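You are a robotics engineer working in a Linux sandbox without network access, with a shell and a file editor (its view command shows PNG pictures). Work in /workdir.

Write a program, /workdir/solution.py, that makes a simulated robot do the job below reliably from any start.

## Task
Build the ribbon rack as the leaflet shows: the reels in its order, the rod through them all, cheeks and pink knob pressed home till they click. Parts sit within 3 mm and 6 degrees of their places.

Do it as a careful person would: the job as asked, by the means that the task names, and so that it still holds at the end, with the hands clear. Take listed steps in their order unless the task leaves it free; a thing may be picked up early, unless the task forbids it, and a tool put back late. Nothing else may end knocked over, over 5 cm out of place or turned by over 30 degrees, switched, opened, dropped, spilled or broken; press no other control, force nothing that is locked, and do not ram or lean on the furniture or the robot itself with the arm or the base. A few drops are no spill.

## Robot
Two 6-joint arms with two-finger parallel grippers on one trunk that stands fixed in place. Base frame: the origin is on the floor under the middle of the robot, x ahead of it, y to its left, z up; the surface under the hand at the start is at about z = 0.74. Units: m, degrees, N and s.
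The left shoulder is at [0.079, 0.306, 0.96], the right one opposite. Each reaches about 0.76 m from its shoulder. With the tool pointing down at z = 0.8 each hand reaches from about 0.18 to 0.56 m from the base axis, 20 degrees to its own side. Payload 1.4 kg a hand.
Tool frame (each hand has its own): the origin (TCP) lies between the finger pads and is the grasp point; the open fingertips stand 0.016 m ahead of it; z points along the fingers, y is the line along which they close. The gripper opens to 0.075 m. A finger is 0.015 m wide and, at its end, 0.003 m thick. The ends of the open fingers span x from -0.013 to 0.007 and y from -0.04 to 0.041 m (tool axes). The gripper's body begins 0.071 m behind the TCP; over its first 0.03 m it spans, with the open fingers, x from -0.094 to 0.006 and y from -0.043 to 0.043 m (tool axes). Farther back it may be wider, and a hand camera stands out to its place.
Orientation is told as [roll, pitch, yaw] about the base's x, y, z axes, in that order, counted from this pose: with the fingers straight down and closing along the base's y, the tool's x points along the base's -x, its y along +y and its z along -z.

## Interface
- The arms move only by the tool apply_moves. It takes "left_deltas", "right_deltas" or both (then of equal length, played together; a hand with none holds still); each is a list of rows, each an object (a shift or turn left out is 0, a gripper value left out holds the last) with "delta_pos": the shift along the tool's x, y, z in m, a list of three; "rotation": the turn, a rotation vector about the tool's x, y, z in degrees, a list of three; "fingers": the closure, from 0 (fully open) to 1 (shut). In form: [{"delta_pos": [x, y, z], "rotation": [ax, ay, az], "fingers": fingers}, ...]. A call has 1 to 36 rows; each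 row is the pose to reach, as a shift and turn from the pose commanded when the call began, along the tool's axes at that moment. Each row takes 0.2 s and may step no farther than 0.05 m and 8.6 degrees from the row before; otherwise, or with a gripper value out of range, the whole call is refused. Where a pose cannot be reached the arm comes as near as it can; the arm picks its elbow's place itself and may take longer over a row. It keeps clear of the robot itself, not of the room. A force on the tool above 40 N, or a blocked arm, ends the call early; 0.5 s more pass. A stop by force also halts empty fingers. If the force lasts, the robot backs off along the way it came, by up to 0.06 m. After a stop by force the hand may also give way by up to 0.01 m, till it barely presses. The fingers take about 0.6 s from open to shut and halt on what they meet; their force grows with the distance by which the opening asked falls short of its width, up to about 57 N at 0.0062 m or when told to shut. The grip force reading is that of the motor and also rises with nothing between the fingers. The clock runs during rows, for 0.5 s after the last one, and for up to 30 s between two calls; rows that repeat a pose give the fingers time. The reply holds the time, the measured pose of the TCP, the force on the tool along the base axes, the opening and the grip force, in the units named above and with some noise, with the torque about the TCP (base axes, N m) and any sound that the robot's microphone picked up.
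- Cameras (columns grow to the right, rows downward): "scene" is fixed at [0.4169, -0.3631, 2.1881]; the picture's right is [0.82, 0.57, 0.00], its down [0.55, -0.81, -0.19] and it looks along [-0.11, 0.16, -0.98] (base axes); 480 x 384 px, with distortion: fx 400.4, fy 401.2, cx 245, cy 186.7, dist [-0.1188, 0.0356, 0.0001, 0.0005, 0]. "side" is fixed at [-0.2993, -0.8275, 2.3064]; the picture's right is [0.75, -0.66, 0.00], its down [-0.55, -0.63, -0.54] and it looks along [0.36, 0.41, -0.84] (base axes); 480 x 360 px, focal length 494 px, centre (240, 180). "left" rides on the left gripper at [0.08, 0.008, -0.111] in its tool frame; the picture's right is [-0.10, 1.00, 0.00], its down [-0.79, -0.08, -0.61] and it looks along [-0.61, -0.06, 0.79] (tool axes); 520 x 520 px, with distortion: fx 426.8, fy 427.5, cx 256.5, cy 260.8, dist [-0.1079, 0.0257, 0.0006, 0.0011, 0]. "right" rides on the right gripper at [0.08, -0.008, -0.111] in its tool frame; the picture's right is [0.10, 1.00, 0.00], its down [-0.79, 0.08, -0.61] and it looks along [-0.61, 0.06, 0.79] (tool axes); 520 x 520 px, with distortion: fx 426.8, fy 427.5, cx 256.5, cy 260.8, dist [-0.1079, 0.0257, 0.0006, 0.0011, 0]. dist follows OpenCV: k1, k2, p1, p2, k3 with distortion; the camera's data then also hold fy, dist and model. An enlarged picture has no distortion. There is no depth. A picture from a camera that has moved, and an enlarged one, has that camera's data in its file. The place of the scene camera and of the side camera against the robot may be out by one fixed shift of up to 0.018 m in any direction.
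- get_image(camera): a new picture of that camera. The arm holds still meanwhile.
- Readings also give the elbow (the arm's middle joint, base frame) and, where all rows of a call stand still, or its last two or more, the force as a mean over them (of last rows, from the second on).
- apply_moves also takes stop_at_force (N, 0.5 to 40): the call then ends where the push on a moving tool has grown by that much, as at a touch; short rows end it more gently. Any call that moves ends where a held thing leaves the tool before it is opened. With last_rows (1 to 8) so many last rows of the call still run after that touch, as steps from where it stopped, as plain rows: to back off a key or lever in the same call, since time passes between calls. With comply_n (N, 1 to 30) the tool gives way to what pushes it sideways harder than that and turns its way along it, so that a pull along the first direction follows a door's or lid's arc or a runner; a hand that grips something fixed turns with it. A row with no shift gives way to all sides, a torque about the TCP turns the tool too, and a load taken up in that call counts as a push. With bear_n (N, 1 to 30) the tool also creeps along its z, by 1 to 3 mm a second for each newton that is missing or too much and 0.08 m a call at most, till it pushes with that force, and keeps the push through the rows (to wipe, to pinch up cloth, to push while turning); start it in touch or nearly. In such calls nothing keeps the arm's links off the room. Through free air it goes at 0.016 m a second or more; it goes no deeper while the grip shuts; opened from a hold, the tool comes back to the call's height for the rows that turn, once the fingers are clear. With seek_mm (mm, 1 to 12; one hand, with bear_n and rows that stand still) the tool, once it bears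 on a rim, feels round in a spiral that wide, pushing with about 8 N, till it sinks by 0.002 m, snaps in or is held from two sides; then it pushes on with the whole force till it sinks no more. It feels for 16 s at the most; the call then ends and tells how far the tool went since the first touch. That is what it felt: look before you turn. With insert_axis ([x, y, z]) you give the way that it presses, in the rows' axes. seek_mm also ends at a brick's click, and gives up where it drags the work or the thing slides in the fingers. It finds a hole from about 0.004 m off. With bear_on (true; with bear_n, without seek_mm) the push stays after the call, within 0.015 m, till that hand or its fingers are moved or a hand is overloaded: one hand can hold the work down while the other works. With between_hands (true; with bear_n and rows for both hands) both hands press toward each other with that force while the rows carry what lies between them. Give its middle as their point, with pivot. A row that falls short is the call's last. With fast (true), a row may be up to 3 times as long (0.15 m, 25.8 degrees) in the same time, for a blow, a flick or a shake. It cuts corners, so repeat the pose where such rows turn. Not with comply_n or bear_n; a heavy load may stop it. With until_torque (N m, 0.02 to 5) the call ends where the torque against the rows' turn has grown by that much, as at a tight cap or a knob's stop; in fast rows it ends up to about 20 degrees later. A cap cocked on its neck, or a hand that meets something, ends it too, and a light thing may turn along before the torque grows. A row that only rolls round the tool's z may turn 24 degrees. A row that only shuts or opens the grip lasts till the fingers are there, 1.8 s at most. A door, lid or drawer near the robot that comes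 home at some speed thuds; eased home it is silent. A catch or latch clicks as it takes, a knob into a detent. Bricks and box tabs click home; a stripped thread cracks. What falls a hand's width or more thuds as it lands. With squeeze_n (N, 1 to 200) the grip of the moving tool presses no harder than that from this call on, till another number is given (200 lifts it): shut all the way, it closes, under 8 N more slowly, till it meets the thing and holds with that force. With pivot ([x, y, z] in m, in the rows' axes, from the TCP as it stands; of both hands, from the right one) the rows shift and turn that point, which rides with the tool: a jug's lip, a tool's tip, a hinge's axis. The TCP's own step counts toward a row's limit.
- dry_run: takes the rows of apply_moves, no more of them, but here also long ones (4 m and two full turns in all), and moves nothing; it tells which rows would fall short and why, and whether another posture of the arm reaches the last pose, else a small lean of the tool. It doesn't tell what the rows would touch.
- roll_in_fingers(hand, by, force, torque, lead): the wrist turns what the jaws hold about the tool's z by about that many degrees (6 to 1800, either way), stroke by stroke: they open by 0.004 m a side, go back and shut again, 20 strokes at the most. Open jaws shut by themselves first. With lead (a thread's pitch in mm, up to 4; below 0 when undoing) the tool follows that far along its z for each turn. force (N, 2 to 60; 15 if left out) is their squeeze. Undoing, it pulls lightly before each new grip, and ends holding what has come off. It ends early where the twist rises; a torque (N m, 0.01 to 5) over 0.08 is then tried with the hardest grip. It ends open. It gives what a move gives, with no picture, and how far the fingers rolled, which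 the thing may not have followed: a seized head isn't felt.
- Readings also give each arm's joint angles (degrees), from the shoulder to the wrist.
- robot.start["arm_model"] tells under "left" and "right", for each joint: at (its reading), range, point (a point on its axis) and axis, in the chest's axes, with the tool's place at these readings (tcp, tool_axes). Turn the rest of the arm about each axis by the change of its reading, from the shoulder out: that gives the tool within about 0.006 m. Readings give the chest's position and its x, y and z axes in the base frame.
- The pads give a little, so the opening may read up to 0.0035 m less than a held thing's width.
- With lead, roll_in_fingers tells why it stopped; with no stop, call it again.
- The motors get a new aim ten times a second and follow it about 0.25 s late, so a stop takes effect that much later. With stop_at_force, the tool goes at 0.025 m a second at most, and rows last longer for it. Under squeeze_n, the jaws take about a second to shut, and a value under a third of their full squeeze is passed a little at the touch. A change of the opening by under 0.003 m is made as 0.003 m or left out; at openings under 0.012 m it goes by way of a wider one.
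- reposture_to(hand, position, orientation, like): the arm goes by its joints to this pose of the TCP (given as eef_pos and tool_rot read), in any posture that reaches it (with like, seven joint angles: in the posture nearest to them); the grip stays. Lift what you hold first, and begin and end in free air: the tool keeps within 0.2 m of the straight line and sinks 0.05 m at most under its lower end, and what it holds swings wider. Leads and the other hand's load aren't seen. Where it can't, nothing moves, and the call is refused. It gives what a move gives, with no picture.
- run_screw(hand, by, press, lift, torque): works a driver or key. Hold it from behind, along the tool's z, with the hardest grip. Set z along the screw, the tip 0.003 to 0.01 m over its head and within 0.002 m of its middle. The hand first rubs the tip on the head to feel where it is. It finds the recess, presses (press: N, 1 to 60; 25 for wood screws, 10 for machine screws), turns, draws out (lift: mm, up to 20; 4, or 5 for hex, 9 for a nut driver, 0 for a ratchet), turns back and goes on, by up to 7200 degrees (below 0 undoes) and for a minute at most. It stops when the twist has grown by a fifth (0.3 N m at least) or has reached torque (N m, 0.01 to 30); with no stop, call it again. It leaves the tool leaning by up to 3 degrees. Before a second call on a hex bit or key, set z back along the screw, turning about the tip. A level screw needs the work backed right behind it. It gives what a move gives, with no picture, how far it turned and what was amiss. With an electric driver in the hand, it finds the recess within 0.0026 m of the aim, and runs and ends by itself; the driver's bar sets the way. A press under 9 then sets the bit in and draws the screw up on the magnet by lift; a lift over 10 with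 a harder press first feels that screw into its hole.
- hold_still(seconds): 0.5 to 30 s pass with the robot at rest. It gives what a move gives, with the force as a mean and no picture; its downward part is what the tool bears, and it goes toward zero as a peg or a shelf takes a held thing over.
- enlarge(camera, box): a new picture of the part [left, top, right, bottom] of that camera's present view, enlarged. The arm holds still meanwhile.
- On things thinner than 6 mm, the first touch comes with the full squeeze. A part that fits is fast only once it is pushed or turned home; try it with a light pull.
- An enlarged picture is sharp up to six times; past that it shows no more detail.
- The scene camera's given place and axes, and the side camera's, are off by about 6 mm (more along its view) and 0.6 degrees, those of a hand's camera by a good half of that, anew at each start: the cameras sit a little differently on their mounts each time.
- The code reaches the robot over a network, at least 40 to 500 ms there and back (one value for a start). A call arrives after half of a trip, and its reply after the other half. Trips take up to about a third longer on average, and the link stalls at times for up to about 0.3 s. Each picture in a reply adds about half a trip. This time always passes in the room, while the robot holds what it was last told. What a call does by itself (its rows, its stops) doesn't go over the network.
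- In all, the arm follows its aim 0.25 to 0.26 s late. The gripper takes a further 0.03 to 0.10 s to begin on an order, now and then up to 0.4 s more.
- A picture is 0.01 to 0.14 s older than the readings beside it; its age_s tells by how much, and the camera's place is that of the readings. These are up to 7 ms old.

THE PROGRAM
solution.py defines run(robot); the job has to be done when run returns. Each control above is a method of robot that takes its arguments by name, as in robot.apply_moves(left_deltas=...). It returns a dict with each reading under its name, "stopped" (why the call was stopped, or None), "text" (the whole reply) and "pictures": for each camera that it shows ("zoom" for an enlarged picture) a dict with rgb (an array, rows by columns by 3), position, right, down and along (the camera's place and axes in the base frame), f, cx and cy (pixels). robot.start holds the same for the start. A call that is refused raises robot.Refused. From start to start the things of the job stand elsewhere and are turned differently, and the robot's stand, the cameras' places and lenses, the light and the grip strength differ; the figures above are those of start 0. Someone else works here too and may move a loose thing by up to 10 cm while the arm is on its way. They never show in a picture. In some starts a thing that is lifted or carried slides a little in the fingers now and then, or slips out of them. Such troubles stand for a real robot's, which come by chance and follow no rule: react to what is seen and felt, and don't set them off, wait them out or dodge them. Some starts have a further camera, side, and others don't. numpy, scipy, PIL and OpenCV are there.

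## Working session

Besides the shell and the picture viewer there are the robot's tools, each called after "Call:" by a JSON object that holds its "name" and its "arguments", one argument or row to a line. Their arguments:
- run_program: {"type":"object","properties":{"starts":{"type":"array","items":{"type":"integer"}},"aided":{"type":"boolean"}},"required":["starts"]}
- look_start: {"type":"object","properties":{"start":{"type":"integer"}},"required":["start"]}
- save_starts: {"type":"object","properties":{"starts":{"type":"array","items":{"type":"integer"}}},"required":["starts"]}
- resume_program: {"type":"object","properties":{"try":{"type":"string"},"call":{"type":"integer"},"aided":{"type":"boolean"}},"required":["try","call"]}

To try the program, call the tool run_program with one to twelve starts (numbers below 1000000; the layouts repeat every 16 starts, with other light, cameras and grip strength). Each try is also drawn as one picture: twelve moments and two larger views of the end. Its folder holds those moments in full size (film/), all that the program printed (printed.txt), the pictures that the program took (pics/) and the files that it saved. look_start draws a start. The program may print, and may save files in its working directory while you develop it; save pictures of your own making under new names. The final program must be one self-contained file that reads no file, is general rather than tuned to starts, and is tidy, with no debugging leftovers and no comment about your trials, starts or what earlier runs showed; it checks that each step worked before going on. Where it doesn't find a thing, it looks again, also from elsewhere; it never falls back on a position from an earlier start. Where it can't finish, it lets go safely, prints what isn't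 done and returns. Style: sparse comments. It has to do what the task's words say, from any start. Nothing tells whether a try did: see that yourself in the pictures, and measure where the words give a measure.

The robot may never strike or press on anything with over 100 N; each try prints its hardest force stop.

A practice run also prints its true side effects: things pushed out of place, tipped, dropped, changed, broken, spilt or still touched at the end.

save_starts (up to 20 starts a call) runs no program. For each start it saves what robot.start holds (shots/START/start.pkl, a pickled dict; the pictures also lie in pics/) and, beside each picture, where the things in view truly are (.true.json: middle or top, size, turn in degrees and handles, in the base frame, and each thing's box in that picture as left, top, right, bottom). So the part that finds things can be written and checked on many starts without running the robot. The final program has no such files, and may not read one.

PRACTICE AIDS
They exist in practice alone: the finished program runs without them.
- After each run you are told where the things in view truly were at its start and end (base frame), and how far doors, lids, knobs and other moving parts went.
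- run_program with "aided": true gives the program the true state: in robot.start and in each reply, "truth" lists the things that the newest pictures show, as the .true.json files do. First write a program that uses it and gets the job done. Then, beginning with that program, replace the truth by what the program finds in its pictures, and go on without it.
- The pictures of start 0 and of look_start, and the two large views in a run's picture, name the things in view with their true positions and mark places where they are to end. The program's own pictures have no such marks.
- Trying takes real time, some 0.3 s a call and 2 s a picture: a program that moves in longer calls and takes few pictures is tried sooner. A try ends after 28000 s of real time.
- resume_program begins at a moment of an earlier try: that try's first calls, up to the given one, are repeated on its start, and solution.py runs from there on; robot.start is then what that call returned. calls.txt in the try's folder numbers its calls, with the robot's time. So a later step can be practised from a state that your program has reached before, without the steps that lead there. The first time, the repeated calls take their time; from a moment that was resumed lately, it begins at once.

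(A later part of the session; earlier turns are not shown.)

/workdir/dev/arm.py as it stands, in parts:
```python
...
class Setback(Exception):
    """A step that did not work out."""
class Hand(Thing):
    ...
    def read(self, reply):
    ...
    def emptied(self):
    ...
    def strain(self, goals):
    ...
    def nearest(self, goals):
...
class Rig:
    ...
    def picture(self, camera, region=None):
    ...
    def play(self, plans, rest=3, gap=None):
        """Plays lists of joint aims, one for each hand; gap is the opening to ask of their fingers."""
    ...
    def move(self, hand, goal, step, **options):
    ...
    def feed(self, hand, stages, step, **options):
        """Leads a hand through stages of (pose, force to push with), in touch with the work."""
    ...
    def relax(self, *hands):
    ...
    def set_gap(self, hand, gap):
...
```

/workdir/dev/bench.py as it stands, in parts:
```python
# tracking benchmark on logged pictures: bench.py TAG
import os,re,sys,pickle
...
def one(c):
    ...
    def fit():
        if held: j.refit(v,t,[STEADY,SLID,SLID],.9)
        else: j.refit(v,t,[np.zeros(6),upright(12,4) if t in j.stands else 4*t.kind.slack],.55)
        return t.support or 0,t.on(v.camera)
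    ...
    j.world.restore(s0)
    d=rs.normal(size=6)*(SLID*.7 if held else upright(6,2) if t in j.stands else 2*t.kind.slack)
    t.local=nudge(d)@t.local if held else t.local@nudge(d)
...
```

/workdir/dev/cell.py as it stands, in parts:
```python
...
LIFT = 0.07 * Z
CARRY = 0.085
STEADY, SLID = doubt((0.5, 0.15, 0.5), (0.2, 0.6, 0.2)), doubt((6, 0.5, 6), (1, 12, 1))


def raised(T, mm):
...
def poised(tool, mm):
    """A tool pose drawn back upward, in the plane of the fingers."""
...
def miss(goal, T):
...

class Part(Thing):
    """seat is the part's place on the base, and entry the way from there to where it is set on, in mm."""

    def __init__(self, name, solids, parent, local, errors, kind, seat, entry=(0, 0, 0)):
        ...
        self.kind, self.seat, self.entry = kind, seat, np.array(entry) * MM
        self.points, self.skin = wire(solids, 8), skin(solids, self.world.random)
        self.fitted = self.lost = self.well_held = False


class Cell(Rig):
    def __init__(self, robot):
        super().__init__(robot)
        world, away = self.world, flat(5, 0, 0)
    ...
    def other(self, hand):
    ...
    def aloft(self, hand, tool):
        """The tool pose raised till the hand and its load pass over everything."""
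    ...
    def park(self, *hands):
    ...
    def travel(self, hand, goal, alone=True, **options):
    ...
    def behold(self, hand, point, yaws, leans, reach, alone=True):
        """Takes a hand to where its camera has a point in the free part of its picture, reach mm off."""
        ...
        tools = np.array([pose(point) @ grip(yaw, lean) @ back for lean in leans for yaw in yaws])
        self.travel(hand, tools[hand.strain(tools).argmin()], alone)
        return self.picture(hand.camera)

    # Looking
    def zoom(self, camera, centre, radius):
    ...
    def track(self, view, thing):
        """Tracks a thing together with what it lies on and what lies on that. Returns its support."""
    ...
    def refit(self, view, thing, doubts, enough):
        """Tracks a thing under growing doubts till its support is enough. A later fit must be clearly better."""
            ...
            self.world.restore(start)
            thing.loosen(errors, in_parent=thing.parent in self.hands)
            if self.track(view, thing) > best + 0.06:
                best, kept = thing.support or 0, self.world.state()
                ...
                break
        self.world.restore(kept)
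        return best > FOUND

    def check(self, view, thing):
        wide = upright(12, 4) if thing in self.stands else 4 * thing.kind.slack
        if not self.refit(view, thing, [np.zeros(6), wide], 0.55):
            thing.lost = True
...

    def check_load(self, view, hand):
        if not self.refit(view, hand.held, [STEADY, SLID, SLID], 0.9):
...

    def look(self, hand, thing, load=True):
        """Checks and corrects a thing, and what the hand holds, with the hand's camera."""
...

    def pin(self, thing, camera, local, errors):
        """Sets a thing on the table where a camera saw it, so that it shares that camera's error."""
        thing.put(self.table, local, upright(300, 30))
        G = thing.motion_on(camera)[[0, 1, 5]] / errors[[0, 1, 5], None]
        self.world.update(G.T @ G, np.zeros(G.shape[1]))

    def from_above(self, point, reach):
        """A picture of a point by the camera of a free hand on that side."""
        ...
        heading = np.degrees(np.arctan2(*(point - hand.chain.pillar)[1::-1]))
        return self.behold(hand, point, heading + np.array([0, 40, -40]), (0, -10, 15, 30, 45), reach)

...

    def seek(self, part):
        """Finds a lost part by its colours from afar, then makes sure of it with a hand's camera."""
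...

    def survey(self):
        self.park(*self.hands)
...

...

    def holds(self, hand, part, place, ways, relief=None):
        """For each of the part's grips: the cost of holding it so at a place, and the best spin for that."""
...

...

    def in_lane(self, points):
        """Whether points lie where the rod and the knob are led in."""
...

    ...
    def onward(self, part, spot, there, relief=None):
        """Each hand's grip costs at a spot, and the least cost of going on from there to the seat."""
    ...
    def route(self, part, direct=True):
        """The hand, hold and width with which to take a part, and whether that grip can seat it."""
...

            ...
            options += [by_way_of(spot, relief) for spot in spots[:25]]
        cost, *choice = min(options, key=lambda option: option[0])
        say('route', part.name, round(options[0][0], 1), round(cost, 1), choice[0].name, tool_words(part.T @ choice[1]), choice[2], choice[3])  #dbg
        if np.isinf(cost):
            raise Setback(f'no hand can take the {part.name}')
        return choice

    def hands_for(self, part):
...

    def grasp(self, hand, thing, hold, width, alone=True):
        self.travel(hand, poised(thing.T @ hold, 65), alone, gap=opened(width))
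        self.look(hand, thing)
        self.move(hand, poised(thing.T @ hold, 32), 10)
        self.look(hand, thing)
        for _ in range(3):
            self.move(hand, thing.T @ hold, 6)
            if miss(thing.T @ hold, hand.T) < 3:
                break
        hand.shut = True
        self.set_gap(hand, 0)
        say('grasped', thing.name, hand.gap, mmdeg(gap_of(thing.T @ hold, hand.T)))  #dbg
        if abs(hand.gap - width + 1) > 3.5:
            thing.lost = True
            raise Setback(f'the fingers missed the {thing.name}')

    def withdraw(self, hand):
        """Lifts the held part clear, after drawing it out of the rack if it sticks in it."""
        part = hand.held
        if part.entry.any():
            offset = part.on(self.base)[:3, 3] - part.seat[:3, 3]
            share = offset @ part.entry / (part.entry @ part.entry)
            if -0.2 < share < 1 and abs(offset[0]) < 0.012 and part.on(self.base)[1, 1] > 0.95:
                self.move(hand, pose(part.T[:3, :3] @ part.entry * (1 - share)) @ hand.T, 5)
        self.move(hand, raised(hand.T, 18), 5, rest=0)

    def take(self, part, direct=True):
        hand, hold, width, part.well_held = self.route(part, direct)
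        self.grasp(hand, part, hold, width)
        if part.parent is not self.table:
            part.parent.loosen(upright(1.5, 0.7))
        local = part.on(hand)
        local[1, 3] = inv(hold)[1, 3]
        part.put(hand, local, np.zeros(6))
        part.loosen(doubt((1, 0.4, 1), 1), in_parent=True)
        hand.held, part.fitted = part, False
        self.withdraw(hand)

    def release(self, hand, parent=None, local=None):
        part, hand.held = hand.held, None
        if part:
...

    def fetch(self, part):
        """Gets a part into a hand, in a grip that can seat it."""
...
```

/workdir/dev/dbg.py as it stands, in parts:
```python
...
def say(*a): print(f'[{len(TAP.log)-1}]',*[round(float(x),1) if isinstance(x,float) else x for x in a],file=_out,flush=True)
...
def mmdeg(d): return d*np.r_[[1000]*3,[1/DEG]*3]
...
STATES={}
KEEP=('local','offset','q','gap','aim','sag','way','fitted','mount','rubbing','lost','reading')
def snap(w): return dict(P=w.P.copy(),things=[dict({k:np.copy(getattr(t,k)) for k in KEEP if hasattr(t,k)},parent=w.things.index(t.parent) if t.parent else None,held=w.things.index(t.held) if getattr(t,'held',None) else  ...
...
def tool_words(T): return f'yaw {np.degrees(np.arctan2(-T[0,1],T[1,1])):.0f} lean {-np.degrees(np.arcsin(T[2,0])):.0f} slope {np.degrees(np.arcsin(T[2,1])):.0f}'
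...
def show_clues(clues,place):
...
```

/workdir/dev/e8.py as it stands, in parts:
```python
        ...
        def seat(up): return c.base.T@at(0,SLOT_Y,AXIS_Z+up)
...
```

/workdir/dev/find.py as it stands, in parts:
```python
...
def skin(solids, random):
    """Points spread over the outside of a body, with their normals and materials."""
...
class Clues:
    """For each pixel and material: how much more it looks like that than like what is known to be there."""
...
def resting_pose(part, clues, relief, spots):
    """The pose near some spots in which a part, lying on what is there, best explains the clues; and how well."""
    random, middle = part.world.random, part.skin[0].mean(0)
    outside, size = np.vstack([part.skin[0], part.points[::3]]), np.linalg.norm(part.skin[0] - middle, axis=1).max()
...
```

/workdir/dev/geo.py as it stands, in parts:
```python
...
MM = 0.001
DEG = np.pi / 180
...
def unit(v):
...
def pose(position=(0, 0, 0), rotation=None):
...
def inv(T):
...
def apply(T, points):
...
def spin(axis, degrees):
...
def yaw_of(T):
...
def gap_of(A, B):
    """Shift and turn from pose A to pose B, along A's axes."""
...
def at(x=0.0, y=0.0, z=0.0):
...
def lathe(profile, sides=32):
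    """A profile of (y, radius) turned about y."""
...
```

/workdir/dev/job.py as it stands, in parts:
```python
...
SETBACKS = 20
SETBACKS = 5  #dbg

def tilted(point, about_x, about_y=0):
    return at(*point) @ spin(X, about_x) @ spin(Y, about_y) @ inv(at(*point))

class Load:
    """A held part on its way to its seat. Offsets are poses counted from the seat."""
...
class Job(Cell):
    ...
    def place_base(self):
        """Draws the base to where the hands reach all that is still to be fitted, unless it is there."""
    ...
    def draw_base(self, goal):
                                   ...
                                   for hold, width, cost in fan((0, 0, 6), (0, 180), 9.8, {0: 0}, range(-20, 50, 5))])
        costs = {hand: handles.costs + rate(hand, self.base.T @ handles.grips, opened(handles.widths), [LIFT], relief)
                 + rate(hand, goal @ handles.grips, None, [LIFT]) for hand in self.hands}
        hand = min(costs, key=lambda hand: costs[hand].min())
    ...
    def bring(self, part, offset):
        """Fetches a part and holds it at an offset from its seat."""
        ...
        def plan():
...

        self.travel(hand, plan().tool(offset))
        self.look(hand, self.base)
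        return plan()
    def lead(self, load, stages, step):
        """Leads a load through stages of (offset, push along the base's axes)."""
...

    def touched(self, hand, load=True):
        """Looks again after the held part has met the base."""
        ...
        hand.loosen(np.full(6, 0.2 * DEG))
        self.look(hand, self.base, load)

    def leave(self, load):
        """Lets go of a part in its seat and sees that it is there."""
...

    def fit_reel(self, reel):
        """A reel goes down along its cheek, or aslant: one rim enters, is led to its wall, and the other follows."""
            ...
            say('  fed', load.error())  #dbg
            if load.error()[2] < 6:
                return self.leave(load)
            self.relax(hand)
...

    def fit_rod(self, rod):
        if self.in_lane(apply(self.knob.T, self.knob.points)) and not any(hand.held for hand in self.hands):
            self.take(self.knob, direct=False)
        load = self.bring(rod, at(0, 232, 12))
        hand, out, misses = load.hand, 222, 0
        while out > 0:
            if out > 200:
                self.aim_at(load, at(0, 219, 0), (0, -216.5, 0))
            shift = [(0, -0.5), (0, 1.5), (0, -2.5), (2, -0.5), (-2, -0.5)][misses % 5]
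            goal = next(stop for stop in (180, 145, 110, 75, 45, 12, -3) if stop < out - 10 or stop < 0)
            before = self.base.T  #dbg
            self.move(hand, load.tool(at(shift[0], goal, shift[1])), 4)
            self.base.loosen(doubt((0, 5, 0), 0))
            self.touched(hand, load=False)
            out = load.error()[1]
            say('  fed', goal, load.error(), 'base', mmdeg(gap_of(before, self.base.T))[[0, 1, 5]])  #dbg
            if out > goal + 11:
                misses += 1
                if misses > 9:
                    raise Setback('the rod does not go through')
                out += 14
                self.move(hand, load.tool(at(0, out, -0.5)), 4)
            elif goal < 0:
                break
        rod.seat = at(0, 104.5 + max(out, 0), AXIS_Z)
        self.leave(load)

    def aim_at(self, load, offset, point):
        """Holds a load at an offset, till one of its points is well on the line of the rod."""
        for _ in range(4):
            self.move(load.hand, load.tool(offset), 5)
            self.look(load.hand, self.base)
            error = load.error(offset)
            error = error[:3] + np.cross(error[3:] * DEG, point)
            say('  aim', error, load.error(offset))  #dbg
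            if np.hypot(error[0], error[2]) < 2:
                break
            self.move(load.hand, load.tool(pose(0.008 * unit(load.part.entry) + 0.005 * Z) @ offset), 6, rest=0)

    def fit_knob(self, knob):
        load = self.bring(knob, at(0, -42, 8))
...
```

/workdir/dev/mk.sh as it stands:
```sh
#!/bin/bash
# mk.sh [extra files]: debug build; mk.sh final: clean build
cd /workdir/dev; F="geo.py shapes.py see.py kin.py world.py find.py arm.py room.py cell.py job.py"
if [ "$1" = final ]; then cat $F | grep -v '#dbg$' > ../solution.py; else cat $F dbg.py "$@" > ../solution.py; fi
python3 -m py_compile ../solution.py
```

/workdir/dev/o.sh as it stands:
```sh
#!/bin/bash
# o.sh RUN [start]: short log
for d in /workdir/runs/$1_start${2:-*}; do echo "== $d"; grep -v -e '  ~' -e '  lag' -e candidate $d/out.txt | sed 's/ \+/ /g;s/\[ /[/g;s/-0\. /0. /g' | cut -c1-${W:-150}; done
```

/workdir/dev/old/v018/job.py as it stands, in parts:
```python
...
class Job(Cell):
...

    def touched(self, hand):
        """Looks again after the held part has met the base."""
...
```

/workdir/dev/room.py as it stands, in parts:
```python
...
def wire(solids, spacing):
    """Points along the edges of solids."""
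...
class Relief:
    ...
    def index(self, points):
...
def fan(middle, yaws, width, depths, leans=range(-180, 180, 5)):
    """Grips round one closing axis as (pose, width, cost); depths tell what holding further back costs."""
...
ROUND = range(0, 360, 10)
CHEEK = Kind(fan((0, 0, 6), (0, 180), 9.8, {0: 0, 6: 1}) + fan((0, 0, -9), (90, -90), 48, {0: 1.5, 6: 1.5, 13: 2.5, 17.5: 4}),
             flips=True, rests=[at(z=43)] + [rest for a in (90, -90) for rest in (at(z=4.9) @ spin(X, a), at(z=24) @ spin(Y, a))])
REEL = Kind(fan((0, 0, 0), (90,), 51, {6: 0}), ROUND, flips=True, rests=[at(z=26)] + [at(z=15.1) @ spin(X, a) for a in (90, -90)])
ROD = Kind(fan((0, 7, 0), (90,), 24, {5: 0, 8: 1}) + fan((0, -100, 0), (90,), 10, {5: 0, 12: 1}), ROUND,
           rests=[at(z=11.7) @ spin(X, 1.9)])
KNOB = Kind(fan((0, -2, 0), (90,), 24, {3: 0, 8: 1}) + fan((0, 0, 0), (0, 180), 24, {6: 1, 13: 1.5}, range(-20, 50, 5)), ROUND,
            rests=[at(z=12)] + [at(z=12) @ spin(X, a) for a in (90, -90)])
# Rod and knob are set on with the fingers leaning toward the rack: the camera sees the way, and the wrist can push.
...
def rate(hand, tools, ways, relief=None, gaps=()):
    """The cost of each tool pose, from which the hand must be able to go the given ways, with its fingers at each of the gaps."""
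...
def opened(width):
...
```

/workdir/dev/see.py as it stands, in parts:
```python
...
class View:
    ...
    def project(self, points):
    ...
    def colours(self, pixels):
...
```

```bash
cd /workdir/dev; cat > ed.py <<'E'
def edit(f,*pairs):
    s=open(f).read()
    for a,b in pairs:
        assert s.count(a)==1,(f,a,s.count(a))
        s=s.replace(a,b)
    open(f,'w').write(s)
def swap(f,start,end,new):
    s=open(f).read();a=s.index(start);b=s.index(end,a+1) if end else len(s)
    open(f,'w').write(s[:a]+new+s[b:])
E
python3 - <<'E'
from ed import *
edit('room.py',("24, {3: 0, 8: 1}) + fan","24, {5: 0, 8: 0.5, 10.5: 1.5})\n            + fan"),("range(-20, 50, 5)), ROUND,\n            rests=[at(z=12)]","range(-20, 50, 5)),\n            ROUND, rests=[at(z=12)]"),
  ("24, {5: 0, 8: 1}) + fan((0, -100","24, {5: 0, 8: 1, 10.5: 2}) + fan((0, -100"))
edit('cell.py',
 ("""STEADY, SLID = doubt((0.5, 0.15, 0.5), (0.2, 0.6, 0.2)), doubt((6, 0.5, 6), (1, 12, 1))
""","""STEADY, SLID = doubt((0.5, 0.15, 0.5), (0.2, 0.6, 0.2)), doubt((6, 0.5, 6), (1, 12, 1))
SEATED, LAID, FALLEN = round_part(1, 1.2), doubt((2.5, 2.5, 0.5), (0.2, 0.2, 3)), doubt(3, 4)
"""),
 ("""        self.fitted = self.lost = self.well_held = False

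""","""        self.fitted = self.lost = self.well_held = False

    def pivot(self):
        return pose() if isinstance(self.parent, Hand) else pose(self.local[:3, 3])

"""),
 ("            thing.loosen(errors, in_parent=thing.parent in self.hands)\n","            thing.loosen(errors)\n"),
 ("""        wide = upright(12, 4) if thing in self.stands else 4 * thing.kind.slack
        if not self.refit(view, thing, [np.zeros(6), wide], 0.55):""","""        if not self.refit(view, thing, [np.zeros(6), 4 * thing.slack], 0.65):"""),
 ("""        thing.put(self.table, local, upright(300, 30))
""","""        thing.put(self.table, local, upright(3, 1))
        thing.loosen(upright(300, 30))
"""),
 ("""        self.travel(hand, tools[hand.strain(tools).argmin()], alone)
        return self.picture(hand.camera)
""","""        strain = hand.strain(tools)
        if np.isfinite(strain.min()):
            self.travel(hand, tools[strain.argmin()], alone)
        return self.picture(hand.camera)
"""),
 ("heading + np.array([0, 40, -40]), (0, -10, 15, 30, 45), reach)","heading + np.array([0, 40, -40, 80, -80]), (0, -10, 15, 30, 45), reach)"),
 )
swap('cell.py',"    def seek(self, part):","    def survey",'''    def traces(self, part, relief):
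        """Places where a lost part may be, with the clues to them: where it was, then wherever its colours show."""
        was = apply(part.T, part.middle)
        yield np.r_[was[:2], relief.top[relief.index(was)]], []
        tiles = [np.array([x, y, TABLE_Z]) for x in (0.36, 0.6) for y in np.arange(-0.6, 0.61, 0.24)]
        for camera in self.fixed + [None]:
            for tile in sorted(tiles, key=lambda tile: np.linalg.norm(tile - was)):
                if camera:
                    self.park(*self.hands)
                clues = [Clues(self.zoom(camera, tile, 190) if camera else self.from_above(tile, 400), part, relief)]
                place, score = resting_pose(part, clues, relief, clues[0].spots(4000))
                say('seek', part.name, tile[:2] * 1000, round(100 * score), place[:3, 3] * 1000, place[:3, 1] * 10);show_clues(clues, place)  #dbg
                if score > 0.15:
                    yield apply(place, part.middle), clues

    def seek(self, part):
        """Finds a lost part again and makes sure of it with a hand's camera."""
        relief, last = self.relief(), (part.parent, part.local, part.slack)
        for point, clues in self.traces(part, relief):
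            view = self.from_above(point, 340 if part is self.rod else 260)
            self.track(view, min(self.stands, key=lambda stand: miss(pose(point), stand.T)))
            close = Clues(view, part, relief)
            spots = np.vstack([close.spots(2000), point + self.world.random.normal(size=(2000, 3)) * 0.01])
            place, score = resting_pose(part, clues + [close], relief, spots)
            say('  close', round(100 * score), place[:3, 3] * 1000, place[:3, 1] * 10);show_clues([close], place)  #dbg
            part.lost = False
            for parent, local, errors in (last, (self.table, inv(self.table.T) @ place, FALLEN)):
                part.put(parent, local, errors)
                if self.track(view, part) > 0.6 and close.score(part.T[None])[0] > 0.6 * score and self.rests(part, relief):
                    say('  found', parent.name, part.T[:3, 3] * 1000, part.T[:3, 1] * 10)  #dbg
                    part.fitted = part.fitted and parent is self.base
                    return
            part.put(*last)
            part.lost = True
        raise Setback(f'the {part.name} is nowhere to be seen')

    def rests(self, part, relief):
        points = apply(part.T, part.points)
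        return (points[:, 2] - relief.top[relief.index(points)]).min() < 8 * MM

    def tell_ends(self, view, knob):
        """The knob's outline is alike both ways round; its hole shows as a dark middle."""
        eye = unit(view.camera.on(knob)[:3, 3])
        if abs(eye[1]) > 0.3:
            middle, rim = (view.colours(view.project(apply(knob.on(view.camera), MM * np.array(
                lathe([(12 * np.sign(eye[1]), radius)]))))).mean() for radius in (2, 8))
            say('  ends', eye[1] * 10, middle / rim * 10)  #dbg
            if (middle < 0.86 * rim) != (eye[1] > 0):
                knob.local = knob.local @ spin(Z, 180)
                raise Setback('the knob lies the other way round')

''')
edit('cell.py',("        self.points, self.skin = wire(solids, 8), skin(solids, self.world.random)\n","        self.points, self.skin = wire(solids, 8), skin(solids, self.world.random)\n        self.middle = self.skin[0].mean(0)\n"))
edit('find.py',("part.world.random, part.skin[0].mean(0)","part.world.random, part.middle"))
swap('cell.py',"    def holds(self","    def in_lane",'''    def holds(self, hand, part, place, ways, relief=None, taking=True):
        """For each of the part's grips: the cost of holding it so at a place, and the best spin for that."""
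        widths = part.kind.widths
        cost = rate(hand, place @ part.kind.holds, ways, relief, [opened(widths)] + [widths + 3] * taking)
        return cost.min(0), cost.argmin(0)

    def seat_costs(self, hand, part, base, relief=None):
        ways = [LIFT + base[:3, :3] @ part.entry]
        return part.kind.seating + np.min([self.holds(hand, part, base @ part.seat @ flip, ways, relief, False)[0] + extra
                                           for flip, extra in part.kind.flips], 0)

    def turned(self, hand, place, ways, flips, relief):
        """The cost of setting the held part at a place, and the turn that leaves it the same there and suits the hand."""
        part = hand.held
        turns = np.array([flip @ turn for flip, _ in flips for turn in part.kind.spins])
        cost = rate(hand, place @ turns @ inv(part.local), ways, relief, [opened(round(hand.gap))])
        cost += np.repeat([extra for _, extra in flips], len(part.kind.spins))
        return cost.min(), turns[cost.argmin()]

''')
edit('cell.py',("cost, *choice = min(options, key=lambda option: option[0])","cost, *choice = cheapest(options, f'no hand can take the {part.name}')"),
 ("""        if np.isinf(cost):
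            raise Setback(f'no hand can take the {part.name}')
""",""),
 ("""class Part(Thing):""","""def cheapest(options, otherwise):
    \"\"\"The best of some (cost, ...), if any is possible.\"\"\"
    options = [option for option in options if np.isfinite(option[0])]
    if not options:
        raise Setback(otherwise)
    return min(options, key=lambda option: option[0])


class Part(Thing):"""))
swap('cell.py',"    def grasp(self","    def fetch",'''    def grasp(self, hand, thing, hold, width, alone=True):
        self.travel(hand, poised(thing.T @ hold, 65), alone, gap=opened(width))
        view = self.look(hand, thing)
        if thing is self.knob:
            self.tell_ends(view, thing)
        self.move(hand, poised(thing.T @ hold, 32), 10)
        self.look(hand, thing)
        for _ in range(3):
            self.move(hand, thing.T @ hold, 6)
            if miss(thing.T @ hold, hand.T) < 3:
                break
        hand.shut = True
        self.set_gap(hand, 0)
        say('grasped', thing.name, hand.gap, mmdeg(gap_of(thing.T @ hold, hand.T)))  #dbg
        if abs(hand.gap - width + 1) > 3.5:
            thing.lost = True
            raise Setback(f'the fingers missed the {thing.name}')

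    def hold(self, hand, part, hold, width, alone=True):
        self.grasp(hand, part, hold, width, alone)
        if part.parent is not self.table:
            part.parent.loosen(upright(1.5, 0.7))
        local = part.on(hand)
        local[1, 3] = inv(hold)[1, 3]
        part.put(hand, local, doubt((1, 0.4, 1), 1))
        hand.held = part

    def withdraw(self, hand):
        """Lifts the held part clear, after drawing it out of the rack if it sticks in it."""
        part = hand.held
        if part.entry.any():
            offset = part.on(self.base)[:3, 3] - part.seat[:3, 3]
            share = offset @ part.entry / (part.entry @ part.entry)
            if -0.2 < share < 1 and np.hypot(offset[0], offset[2]) < 0.015 and part.on(self.base)[1, 1] > 0.95:
                self.move(hand, pose(part.T[:3, :3] @ part.entry * (1 - share)) @ hand.T, 5)
        self.move(hand, raised(hand.T, 18), 5, rest=0)

    def take(self, part, direct=True):
        hand, hold, width, part.well_held = self.route(part, direct)
        self.hold(hand, part, hold, width)
        part.fitted = False
        self.withdraw(hand)

    def release(self, hand, *place):
        """Opens the fingers and draws them away; place is the (parent, pose, errors) in which their load is left."""
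        part, hand.held = hand.held, None
        if part:
            part.put(*place)
        self.relax(hand)
        self.set_gap(hand, opened(hand.gap - 4))
        hand.shut = False
        hand.loosen(np.full(6, 0.2 * DEG))
        self.move(hand, poised(hand.T, 40), 8)

    def lay(self, hand):
        """Lays the held part down so that it can be taken on to its seat."""
        part, relief = hand.held, self.relief()
        there = {hand: self.seat_costs(hand, part, self.base.T, relief) + part.kind.costs for hand in self.hands_for(part)}

        def by_way_of(spot, relief=None, drop=0):
            cost, turn = self.turned(hand, raised(spot, drop), [LIFT], part.kind.flips[:1], relief)
            if np.isfinite(cost):
                cost += min(self.onward(part, spot, there, relief)[1], 60) + miss(spot, part.T) / 300 + drop
            return cost, spot @ turn

        spots = sorted(self.spots(part, relief), key=lambda spot: by_way_of(spot)[0])
        cost, spot = cheapest([by_way_of(spot, relief, drop) for spot in spots[:40] for drop in (2, 7, 15)],
                              f'there is no place to lay the {part.name}')
        say('lay', part.name, round(cost, 1), spot[:3, 3] * 1000, spot[:3, 1] * 10, tool_words(spot @ inv(part.local)))  #dbg
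        below = min(self.stands, key=lambda stand: miss(spot, stand.T))
        spot = inv(below.T) @ spot

        def tool(height):
            return raised(below.T @ spot @ inv(part.local), height)

        self.travel(hand, tool(30))
        view = self.picture(hand.camera)
        self.track(view, below)
        self.refit(view, part, [STEADY, SLID, SLID], 0.9)
        self.move(hand, tool(8), 6, rest=0)
        self.feed(hand, [(tool(-4), 0 * Z)], 2)
        laid = inv(self.table.T) @ below.T @ spot
        laid[:2, 3] = part.on(self.table)[:2, 3]
        self.release(hand, self.table, laid, LAID)
        self.look(hand, part)
        say('laid', part.name, mmdeg(gap_of(below.T @ spot, part.T)))  #dbg

''')
edit('job.py',
 ("rate(hand, self.base.T @ handles.grips, opened(handles.widths), [LIFT], relief)","rate(hand, self.base.T @ handles.grips, [LIFT], relief, [opened(handles.widths)])"),
 ("rate(hand, goal @ handles.grips, None, [LIFT])","rate(hand, goal @ handles.grips, [LIFT])"),
 ("""        self.travel(hand, plan().tool(offset))
""","""        self.travel(hand, self.aloft(hand, plan().tool(offset)))
"""))
swap('job.py',"    def leave(self","    def fit_reel",'''    def leave(self, hand, out=0):
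        """Lets go of a part in its seat. Unless it has clicked, this looks whether it is there."""
        part = hand.held
        self.release(hand, self.base, part.seat @ at(y=out), SEATED)
        if not part.fitted:
            self.look(hand, part)
            error = gap_of(part.seat @ at(y=out), part.local) / doubt(1, 1)
            say('  left', error)  #dbg
            if np.linalg.norm(error[:3]) > 4 or np.hypot(error[3], error[5]) > 6:
                raise Setback(f'the {part.name} does not sit in its place')
            part.fitted = True

    def press(self, part, pushes):
        """Pushes with growing force, given for each hand as a direction, till the part clicks."""
        aims = {hand: hand.aim for hand in pushes}
        for force, rock in ((8, 0), (12, 2), (14, -2), (19, 0), (24, 2), (24, -2)):
            if part.fitted:
                break
            plans = {}
            for hand, direction in pushes.items():
                give = hand.give(force * direction)
                give *= min(1, 9 * DEG / np.abs(give).max())
                rocked = hand.nearest(hand.T @ spin(Y, rock)) - hand.nearest(hand.T)
                plans[hand] = np.linspace(hand.aim, aims[hand] + give + rocked, 5)[1:]
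            self.play(plans)
            say('  press', force, *[(hand.aim - hand.q) / DEG for hand in pushes])  #dbg

    def fit_cheek(self, cheek):
        out = np.sign(cheek.seat[1, 3])

        def corner(x, y, z, tilt=1):
            """The tenon goes in by one corner, is led against two walls of the slot and then set upright."""
            return at(x, out * y, 12 + z) @ tilted((13, -out * 4.9, -43), out * 5 * tilt, 5 * tilt)

        load = self.bring(cheek, corner(-3.5, 5, 40))
        hand, watcher = load.hand, self.other(load.hand)
        yaws = yaw_of(self.base.T) / DEG - watcher.sign * np.array([75, 60, 45])
        self.track(self.behold(watcher, cheek.T[:3, 3] - 0.05 * Z, yaws, (40, 30, 50), 430, alone=False), self.base)
        for attempt in range(8):
            self.move(hand, load.tool(corner(-3.5, 4, 14)), 6)
            self.look(hand, self.base)
            view = self.zoom(watcher.camera, cheek.T[:3, 3] - 0.025 * Z, 70)
            self.track(view, self.base)
            self.refit(view, cheek, [STEADY, SLID, SLID], 0.9)
            say('  hover', load.error(corner(-3.5, 4, 14)))  #dbg
            self.lead(load, [(corner(-3.5, 3, 4), (0, 0, 0)), (corner(-3.5, 3, -3), (0, 0, 0)),
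                             (corner(-3.5, -1.5, -3.5), (0, -2.5 * out, -1)), (corner(2, -1, -4), (4.5, -out, -1)),
                             (corner(2, -0.5, -8), (4.5, 0, -1.5)), (corner(1, 0, -9, 0), (2, 0, -2)), (pose(), (0, 0, -3))], 1.5)
            say('  fed', load.error())  #dbg
            if load.error()[2] < 6.5:
                self.press(cheek, {hand: -Z})
            self.relax(hand)
            if cheek.fitted:
                return self.leave(hand)
            self.touched(hand)
            say('  missed', load.error())  #dbg
            self.move(hand, raised(hand.T, 44 - load.error()[2]), 5, rest=0)
        raise Setback(f'the {cheek.name} does not click into its slot')

''')
edit('job.py',("""            if load.error()[2] < 6:
                return self.leave(load)""","""            if load.error()[2] < 6:
                return self.leave(hand)"""))
swap('job.py',"    def fit_rod(self",None,'''    def fit_rod(self, rod):
        if not any(hand.held for hand in self.hands):
            self.inspect()
            if self.in_lane(apply(self.knob.T, self.knob.points)):
                self.take(self.knob, direct=False)
        load = self.bring(rod, at(0, 232, 12))
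        hand, out, misses = load.hand, 222, 0
        while out > 6:
            if out > 200:
                self.aim_at(load, at(0, 219, 0), (0, -216.5, 0))
            goal = next(stop for stop in (180, 145, 110, 75, 50, 12, -4) if stop < out - 10 or stop < 0)
            # In the reels' bores, which lie lower, the tip is best kept down; a stuck tip is tried all round.
            dip, swing = [(0, 0), (1, 0), (-1, 0), (0, 1), (0, -1)][misses % 5]
            slant = tilted((0, -15.5, 0), 1.2 * dip + 0.7 * (45 < goal < 180), 0, 1.2 * swing)
            before = self.base.T  #dbg
            self.move(hand, load.tool(slant @ at(y=goal)), 4)
            self.base.loosen(doubt((0, 5, 0), 0))
            self.touched(hand)
            out = load.error()[1]
            say('  fed', goal, load.error(), 'base', mmdeg(gap_of(before, self.base.T))[[0, 1, 5]])  #dbg
            if out > goal + 10:
                misses += 1
                if misses > 10:
                    rod.well_held = False
                    raise Setback('the rod does not go through')
                out += 14
                self.move(hand, load.tool(at(y=out)), 4)
        self.leave(hand, max(out, 0))

    def aim_at(self, load, offset, point):
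        """Holds a load at an offset, till one of its points is well on the line of the rod."""
        for _ in range(4):
            self.move(load.hand, load.tool(pose(0.008 * unit(load.part.entry) + 0.005 * Z) @ offset), 6, rest=0)
            self.move(load.hand, load.tool(offset), 3)
            self.look(load.hand, self.base)
            error = load.error(offset)
            error = error[:3] + np.cross(error[3:] * DEG, point)
            say('  aim', error, load.error(offset))  #dbg
            if np.hypot(error[0], error[2]) < 2.2:
                break

    def fit_knob(self, knob):
        """The left hand holds the rod's head against the push on the knob."""
        load = self.bring(knob, at(0, -42, 8))
        costs, spins = self.holds(self.left, self.rod, self.rod.T, [LIFT], self.relief(self.rod))
        costs += ROD.costs + ROD.seating
        _, k = cheapest(zip(costs, range(len(costs))), "the rod's head is out of reach")
        self.hold(self.left, self.rod, ROD.holds[spins[k], k], ROD.widths[k], alone=False)
        rod = Load(self.base, self.left, pose())
        self.lead(rod, [(at(y=-1), (0, -1, 0))], 2)
        self.touched(self.left)
        say('  rod', rod.error())  #dbg
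        for _ in range(6):
            self.aim_at(load, at(y=-26), (0, 12, 0))
            self.lead(load, [(at(y=1), (0, 1.5, 0))], 2.5)
            self.base.loosen(upright(3, 1))
            self.track(self.picture(self.right.camera), self.base)
            say('  fed', load.error(), rod.error())  #dbg
            if load.error()[1] - rod.error()[1] > -11:
                self.press(knob, {self.left: -self.base.T[:3, 1], self.right: self.base.T[:3, 1]})
            self.relax(*self.hands)
            if knob.fitted:
                self.leave(self.left)
                return self.leave(self.right)
        knob.well_held = False
        raise Setback('the knob does not click on')

    def inspect(self):
        """Looks whether all that was fitted still sits in its place."""
        view = self.from_above(self.base.T[:3, 3] + 0.05 * Z, 320)
        self.check(view, self.base)
        say('inspect', *[(part.support or 0) * 10 for part in self.parts if part.fitted])  #dbg
        for part in self.reels + [self.rod, self.knob]:
            if part.fitted and (part.support or 0) < FOUND:
                self.check(view, part)

    def free_hands(self):
        """Lets go of what is fitted, gone or not a part, and lifts anything else clear."""
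        for hand in self.hands:
            if hand.emptied():
                hand.held.lost, hand.held.fitted = True, False
                self.release(hand, self.table, hand.held.on(self.table), FALLEN)
            elif hand.held and hand.held.fitted:
                self.leave(hand)
            elif hand.shut and not hand.held:
                self.release(hand)
        for hand in self.hands:
            if hand.held:
                self.relax(hand)
                self.withdraw(hand)

    def build(self):
        """Finds out where everything is and goes on from there."""
        self.free_hands()
        self.survey()
        if not any(hand.held for hand in self.hands):
            self.place_base()
        steps = {CHEEK: self.fit_cheek, REEL: self.fit_reel, ROD: self.fit_rod, KNOB: self.fit_knob}
        for part in self.parts:
            if not part.fitted:
                steps[part.kind](part)
        self.inspect()
        self.park(*self.hands)

    def give_up(self):
        with suppress(Setback):
            self.free_hands()
        for hand in self.hands:
            with suppress(Setback):
                if hand.held:
                    self.lay(hand)
                self.park(hand)
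        missing = [part.name for part in self.parts if part.lost or not part.fitted]
        print('Not fitted: ' + ', '.join(missing) if missing else 'All is fitted, but the last check could not be made.')


def run(robot):
    job = Job(robot)
    for job.setbacks in range(SETBACKS):
        try:
            job.build()
            print('The rack is built.')
            return
        except Setback as setback:
            print(f'Setback: {setback}')
            say('SETBACK', setback)  #dbg
    job.give_up()
''')
edit('job.py',("""def tilted(point, about_x, about_y=0):
    return at(*point) @ spin(X, about_x) @ spin(Y, about_y) @ inv(at(*point))""","""def tilted(point, about_x, about_y=0, about_z=0):
    return at(*point) @ spin(X, about_x) @ spin(Y, about_y) @ spin(Z, about_z) @ inv(at(*point))"""))
edit('dbg.py',("'lost','reading')","'lost','reading','slack','shut','well_held')"))
E
./mk.sh; OMP_NUM_THREADS=1 timeout 550 python3 off.py 0 1 4 8 13 14 | cut -c1-120
```

```text
== start 0
[0] station 169 15.5 15.5 [ 454. -146.] 0 [ 454. -146.] 0
[0] route right cheek 4.7 4.7 right yaw 78 lean 35 slope 0 48.0 True
[0] route left cheek 0.5 0.5 left yaw -12 lean 30 slope 0 9.8 True
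[0] route red reel 2.6 2.6 right yaw -93 lean 10 slope 0 51 True
[0] route yellow reel 2.3 2.3 right yaw -93 lean 5 slope 0 51 True
[0] route green reel 0.2 0.2 right yaw 87 lean 5 slope 0 51 True
[0] route blue reel 0.4 0.4 right yaw -93 lean 5 slope 0 51 True
[0] route purple reel 0.1 0.1 right yaw -93 lean 10 slope 0 51 True
[0] route rod 4.2 4.2 left yaw -102 lean 25 slope -10 24 True
[0] route knob inf 12.6 left yaw -12 lean 15 slope 0 24 False
3.8 6.5
== start 1
[0] station 136 inf 18.1 [439.  73.] -20 [389.  48.] 18
[0] route right cheek 0.1 0.1 left yaw -10 lean 20 slope 0 9.8 True
[0] route left cheek 0.0 0.0 left yaw -10 lean 15 slope 0 9.8 True
[0] route red reel 0.6 0.6 right yaw 89 lean 10 slope 0 51 True
[0] route yellow reel 0.5 0.5 right yaw 89 lean 10 slope 0 51 True
[0] route green reel 0.1 0.1 right yaw 89 lean 10 slope 0 51 True
[0] route blue reel 0.2 0.2 right yaw 89 lean 5 slope 0 51 True
[0] route purple reel 0.1 0.1 right yaw 89 lean 10 slope 0 51 True
[0] route rod inf 13.8 left yaw 80 lean -0 slope 0 24 False
[0] route knob inf 13.3 left yaw -10 lean 15 slope 0 24 False
2.6 9.0
== start 4
[0] station 188 10.9 10.9 [385.   3.] -4 [385.   3.] -4
[0] route right cheek 0.1 0.1 left yaw 17 lean 20 slope 0 9.8 True
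[0] route left cheek 0.0 0.0 left yaw 17 lean 15 slope 0 9.8 True
[0] route red reel 0.8 0.8 right yaw 92 lean 10 slope 0 51 True
[0] route yellow reel 0.2 0.2 right yaw 92 lean 10 slope 0 51 True
[0] route green reel 0.1 0.1 right yaw 92 lean 10 slope 0 51 True
[0] route blue reel 0.1 0.1 right yaw 92 lean 10 slope 0 51 True
[0] route purple reel 0.1 0.1 right yaw 92 lean 10 slope 0 51 True
[0] route rod 6.0 6.0 left yaw -73 lean 25 slope -10 24 True
[0] route knob inf 13.2 left yaw 17 lean 15 slope 0 24 False
5.0 5.2
== start 8
[0] station 72 12.0 12.0 [484. -51.] -2 [484. -51.] -2
[0] route right cheek 3.8 3.8 left yaw 6 lean 45 slope 0 9.8 True
[0] route left cheek 0.1 0.1 left yaw 6 lean 20 slope 0 9.8 True
[0] route red reel 1.7 1.7 right yaw 83 lean 15 slope 0 51 True
[0] route yellow reel 0.6 0.6 right yaw 83 lean 10 slope 0 51 True
[0] route green reel 0.5 0.5 right yaw 83 lean 10 slope 0 51 True
[0] route blue reel 0.5 0.5 right yaw 83 lean 5 slope 0 51 True
[0] route purple reel 0.1 0.1 right yaw 83 lean 10 slope 0 51 True
[0] route rod 1.2 1.2 left yaw -84 lean 25 slope 0 24 True
[0] route knob inf 12.9 left yaw 6 lean 15 slope 0 24 False
2.4 5.2
== start 13
[0] station 150 15.3 15.3 [418.  56.] 3 [418.  56.] 3
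[0] route right cheek 0.1 0.1 left yaw 13 lean 20 slope 0 9.8 True
[0] route left cheek 0.0 0.0 left yaw 13 lean 15 slope 0 9.8 True
[0] route red reel 1.7 1.7 right yaw 88 lean 25 slope 0 51 True
[0] route yellow reel 1.4 1.4 right yaw 88 lean 25 slope 0 51 True
[0] route green reel 0.5 0.5 right yaw 88 lean 10 slope 0 51 True
[0] route blue reel 0.7 0.7 right yaw 88 lean 5 slope 0 51 True
[0] route purple reel 0.1 0.1 right yaw 88 lean 10 slope 0 51 True
[0] route rod inf 15.9 left yaw 103 lean -0 slope 0 24 False
[0] route knob inf 12.9 left yaw 13 lean 10 slope 0 24 False
2.8 9.1
== start 14
[0] station 141 13.2 13.2 [470.  22.] 6 [470.  22.] 6
[0] route right cheek 1.2 1.2 left yaw 8 lean 35 slope 0 9.8 True
[0] route left cheek 0.0 0.0 left yaw 8 lean 15 slope 0 9.8 True
[0] route red reel 3.8 3.8 right yaw 95 lean 10 slope 0 51 True
[0] route yellow reel 2.6 2.6 right yaw 95 lean 15 slope 0 51 True
[0] route green reel 1.5 1.5 right yaw 95 lean 15 slope 0 51 True
[0] route blue reel 0.5 0.5 right yaw 95 lean 10 slope 0 51 True
[0] route purple reel 0.5 0.5 right yaw 95 lean 10 slope 0 51 True
[0] route rod 4.7 4.7 left yaw -82 lean 25 slope -10 24 True
[0] route knob inf 13.0 left yaw 8 lean 15 slope 0 24 False
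2.8 5.1
```

```bash
cd /workdir/dev; python3 - <<'E'
from ed import *
swap('cell.py',"    def check_load(self","    def pin(self",'''    def look(self, hand, thing):
        """Checks and corrects a thing with a hand's camera, and sees how the hand's load sits in the fingers."""
        view = self.picture(hand.camera)
        self.check(view, thing)
        if hand.held:
            self.refit(view, hand.held, IN_HAND, 0.85)
        return view

''')
s=open('cell.py').read().replace("[STEADY, SLID, SLID], 0.9","IN_HAND, 0.85").replace("STEADY, SLID = doubt((0.5, 0.15, 0.5), (0.2, 0.6, 0.2)), doubt((6, 0.5, 6), (1, 12, 1))","# A held part mostly stays as it was in the fingers, but it may have slid.\nIN_HAND = [doubt((0.5, 0.15, 0.5), (0.2, 0.6, 0.2))] + 2 * [doubt((6, 0.5, 6), (1, 12, 1))]")
s=s.replace("""        self.world.restore(kept)
        return best > FOUND""","""        self.world.restore(kept)
        return best > FOUND""")
open('cell.py','w').write(s)
s=open('job.py').read().replace("[STEADY, SLID, SLID], 0.9","IN_HAND, 0.85").replace("def touched(self, hand, load=True):","def touched(self, hand):").replace("self.look(hand, self.base, load)","self.look(hand, self.base)")
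s=s.replace("""        self.look(hand, self.base)
        return plan()
""","""        self.look(hand, self.base)
        if (part.support or 0) < FOUND:
            part.well_held = False
            raise Setback(f'the {part.name} does not sit in the fingers')
        return plan()
""")
open('job.py','w').write(s)
s=open('bench.py').read().replace("[STEADY,SLID,SLID],.9","IN_HAND,.85").replace("SLID*.7","IN_HAND[1]*.7").replace("4*t.kind.slack","4*SEATED").replace("2*t.kind.slack","2*SEATED")
open('bench.py','w').write(s)
E
cat > res.py <<'E'
# mkres RUN N: writes /tmp/res_state.py with the start and the state at picture N
import sys,pickle,base64,zlib
run,n=sys.argv[1],int(sys.argv[2]);L=pickle.load(open(f'/workdir/runs/{run}/log.pkl','rb'));S=pickle.load(open(f'/workdir/runs/{run}/states.pkl','rb'))
open('/tmp/res_state.py','w').write(f'''
import base64,zlib
def resumed(robot):
    start,S=pickle.loads(zlib.decompress(base64.b64decode({base64.b64encode(zlib.compress(pickle.dumps((L[0][2],S[n]))))!r})))
    robot.start=start;robot.log[0]=('start',{{}},start);j=Job(robot);unsnap(j.world,S);j.outline=S['outline']
    for t in j.stands: t.slack=upright(3,1)
    return j
''')
E
python3 res.py 019_start11 242; sed -n '240,244p' ../runs/019_start11/calls.txt | cut -c1-100
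cat > e9.py <<'E'
def _press(self,part,pushes):
    aims={h:h.aim for h in pushes}
    for force in (5,8,11,14,17,20,24,28):
        if part.fitted: break
        self.play({h:np.linspace(h.aim,aims[h]+h.give(force*d),5)[1:] for h,d in pushes.items()})
        r=TAP.log[-1][2]
        say('  press',force,*[(h.aim-h.q)/DEG for h in pushes],'lead',*[miss(h.chain.forward(h.aim),h.chain.forward(h.q)) for h in pushes],r['left_contact_force'],r['right_contact_force'],'sep',miss(self.left.T,self.right.T))
Job.press=_press
def _run(robot):
    j=resumed(robot);j.rod.seat=at(0,104.5,AXIS_Z);j.rod.fitted=True;j.rod.slack=SEATED
    T=j.knob.local;j.knob.put(j.table,flat(T[0,3],T[1,3],np.arctan2(-T[0,1],T[1,1]),0.012),LAID)
    for j.setbacks in range(2):
        try:
            if j.setbacks: j.build()
            else: j.fit_knob(j.knob);j.inspect();j.park(*j.hands)
            return
        except Setback as s: say('SETBACK',s)
E
./mk.sh /tmp/res_state.py e9.py; ls -la ../solution.py
```

```text
240 558.3 s apply_moves
241 560.9 s apply_moves
242 561.2 s get_image
243 568.2 s apply_moves
244 576.3 s apply_moves
-rw-r--r-- 1 agent agent 2504450 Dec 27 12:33 ../solution.py
```

Call:
{"name": "resume_program", "arguments": {
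  "try": "019_start11",
  "call": 242
}}

```text
start 11: the program ran to its end; ended at 719 s after 58 calls; force stops 0; side effects: none; picture: runs/020_start11/film.png
truly, at the start (base frame, m): ribbon rack base middle [0.514, 0.024, 0.759], turned -88.0 degrees; red ribbon reel middle [0.515, -0.368, 0.775], turned -6.0 degrees; yellow ribbon reel middle [0.399, -0.321, 0.775], turned -6.0 degrees; green ribbon reel middle [0.53, -0.218, 0.775], turned -5.0 degrees; blue ribbon reel middle [0.407, -0.241, 0.775], turned -5.0 degrees; purple ribbon reel middle [0.523, -0.293, 0.775], turned -6.0 degrees; rack rod middle [0.392, 0.306, 0.774], turned 18.0 degrees; rack cheek middle [0.522, 0.396, 0.782], turned -72.0 degrees; rack cheek middle [0.552, 0.301, 0.782], turned -72.0 degrees; end knob middle [0.487, 0.269, 0.764], turned 18.0 degrees; ribbon rack frame parts board middle [0.48, 0.33, 0.756], turned -72.0 degrees; ribbon rack reel parts board middle [0.463, -0.287, 0.754], turned -96.0 degrees
truly, at the end (base frame, m): ribbon rack base middle [0.518, 0.006, 0.759], turned -89.0 degrees; red ribbon reel middle [0.517, 0.074, 0.787], turned 1.0 degrees; yellow ribbon reel middle [0.517, 0.04, 0.787], turned 1.0 degrees; green ribbon reel middle [0.518, 0.006, 0.787], turned 1.0 degrees; blue ribbon reel middle [0.518, -0.028, 0.787], turned 1.0 degrees; purple ribbon reel middle [0.519, -0.062, 0.787], turned 1.0 degrees; rack rod middle [0.518, 0.009, 0.79], turned 1.0 degrees; rack cheek middle [0.517, 0.095, 0.78], turned -89.0 degrees; rack cheek middle [0.519, -0.083, 0.78], turned -90.0 degrees; end knob middle [0.519, -0.1, 0.79], turned 1.0 degrees; ribbon rack frame parts board middle [0.479, 0.33, 0.756], turned -73.0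 degrees; ribbon rack reel parts board middle [0.464, -0.287, 0.754], turned -96.0 degrees
```

```bash
cd /workdir/dev; W=200 ./o.sh 020; grep '  ~' ../runs/020_start11/out.txt | sed 's/moved.*//;s/ \+/ /g' | cut -c1-170 | tail -32
```

```text
== /workdir/runs/020_start11
[0] route knob inf 11.4 left yaw 59 lean 15 slope 0 24 False
[8] grasped knob 23.4 [2. -1. -0.2 0.4 0.3 -0.3]
[9] lay knob 8.0 [366.6 55.8 751.2] [10. 0.2 0. ] yaw -89 lean 15 slope -0
[18] laid knob [-3.8 -2.7 0. 0. 0. 0.4]
[18] route knob 4.4 4.4 right yaw 2 lean 35 slope -0 24 True
[21] ends -7.6 10.060973
[25] grasped knob 22.4 [-1.4 -0.4 -0.1 -0.2 -0.2 0.4]
[36] grasped rod 22.7 [2.5 -1.9 5.1 -0.2 0. 0. ]
[38] rod [-0.5 2.3 0.6 0.1 0.1 0. ]
[41] aim [-1.3 -1.2 1.1] [-1.2 -1.2 1.1 0.1 0.3 0.2]
[43] fed [0.7 -1.1 0.7 -1.1 -0.4 0. ] [0.3 2.9 0.3 0.2 0.4 0.3]
[44] press 5 [2.3 1.4 -1.8 -1. -6.1 0.3] [2.5 1.5 -1.7 -3.6 -5.6 0.4] lead 37.4 40.9 [-4.0, 8.7, 0.4] [-6.3, -9.0, 1.4] sep 225.5
[45] press 8 [3.2 1.2 -1.8 -2.5 -8.6 0.2] [3.4 1.3 -1.8 -4.7 -8. 0.4] lead 53.1 56.8 [-5.0, 10.3, 0.7] [-4.6, -10.8, 1.9] sep 223.9
[46] press 11 [4. 1.1 -1.9 -3.5 -11.1 0. ] [4.3 1.2 -1.9 -5.7 -10.6 0.2] lead 68.3 72.4 [-3.2, 12.4, -0.4] [-4.1, -12.9, 1.8] sep 221.4
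[47] ! ['heard: snap']
[47] press 14 [4.9 0.9 -1.9 -4.7 -13.5 0. ] [5.1 1.1 -2.1 -6.8 -12.9 0.2] lead 83.8 87.3 [-5.1, 14.9, 0.3] [-6.0, -16.5, 1.9] sep 218.2
[57] inspect 9.3 5.4 9.8 5.9 8.4 9.5 9.4 7.9 10.0
[2] ~left: knob=0.99 
[4] ~left: knob=0.98 
[12] ~left: base=0.82 right cheek=0.95 blue reel=0.84 purple reel=0.88 
[12] ~left: knob=0.91 
[18] ~left: knob=0.97 
[21] ~right: knob=0.95 
[23] ~right: knob=0.89 
[28] ~right: base=0.80 right cheek=0.77 yellow reel=1.00 green reel=0.35 purple reel=0.56 
[28] ~right: knob=0.89 
[30] ~left: base=0.95 left cheek=0.64 red reel=0.82 yellow reel=0.39 green reel=0.95 blue reel=0.87 purple reel=0.72 rod=0.94 
[32] ~left: base=0.83 left cheek=0.59 red reel=0.84 yellow reel=0.54 green reel=0.76 blue reel=0.66 purple reel=0.57 rod=0.92 
[38] ~left: base=0.77 left cheek=0.44 red reel=0.27 yellow reel=0.19 purple reel=1.00 
[38] ~left: rod=0.61 
[38] ~left: rod=0.65 
[38] ~left: rod=0.63 
[41] ~right: base=0.71 right cheek=0.76 blue reel=0.33 purple reel=0.56 
[41] ~right: knob=0.93 
[43] ~right: base=0.75 right cheek=0.54 red reel=0.89 green reel=0.67 blue reel=0.92 purple reel=0.71 
[57] ~left: base=0.83 right cheek=0.93 left cheek=0.54 red reel=0.98 yellow reel=0.59 green reel=0.84 blue reel=0.95 purple reel=0.94 rod=0.79 knob=1.00 
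```

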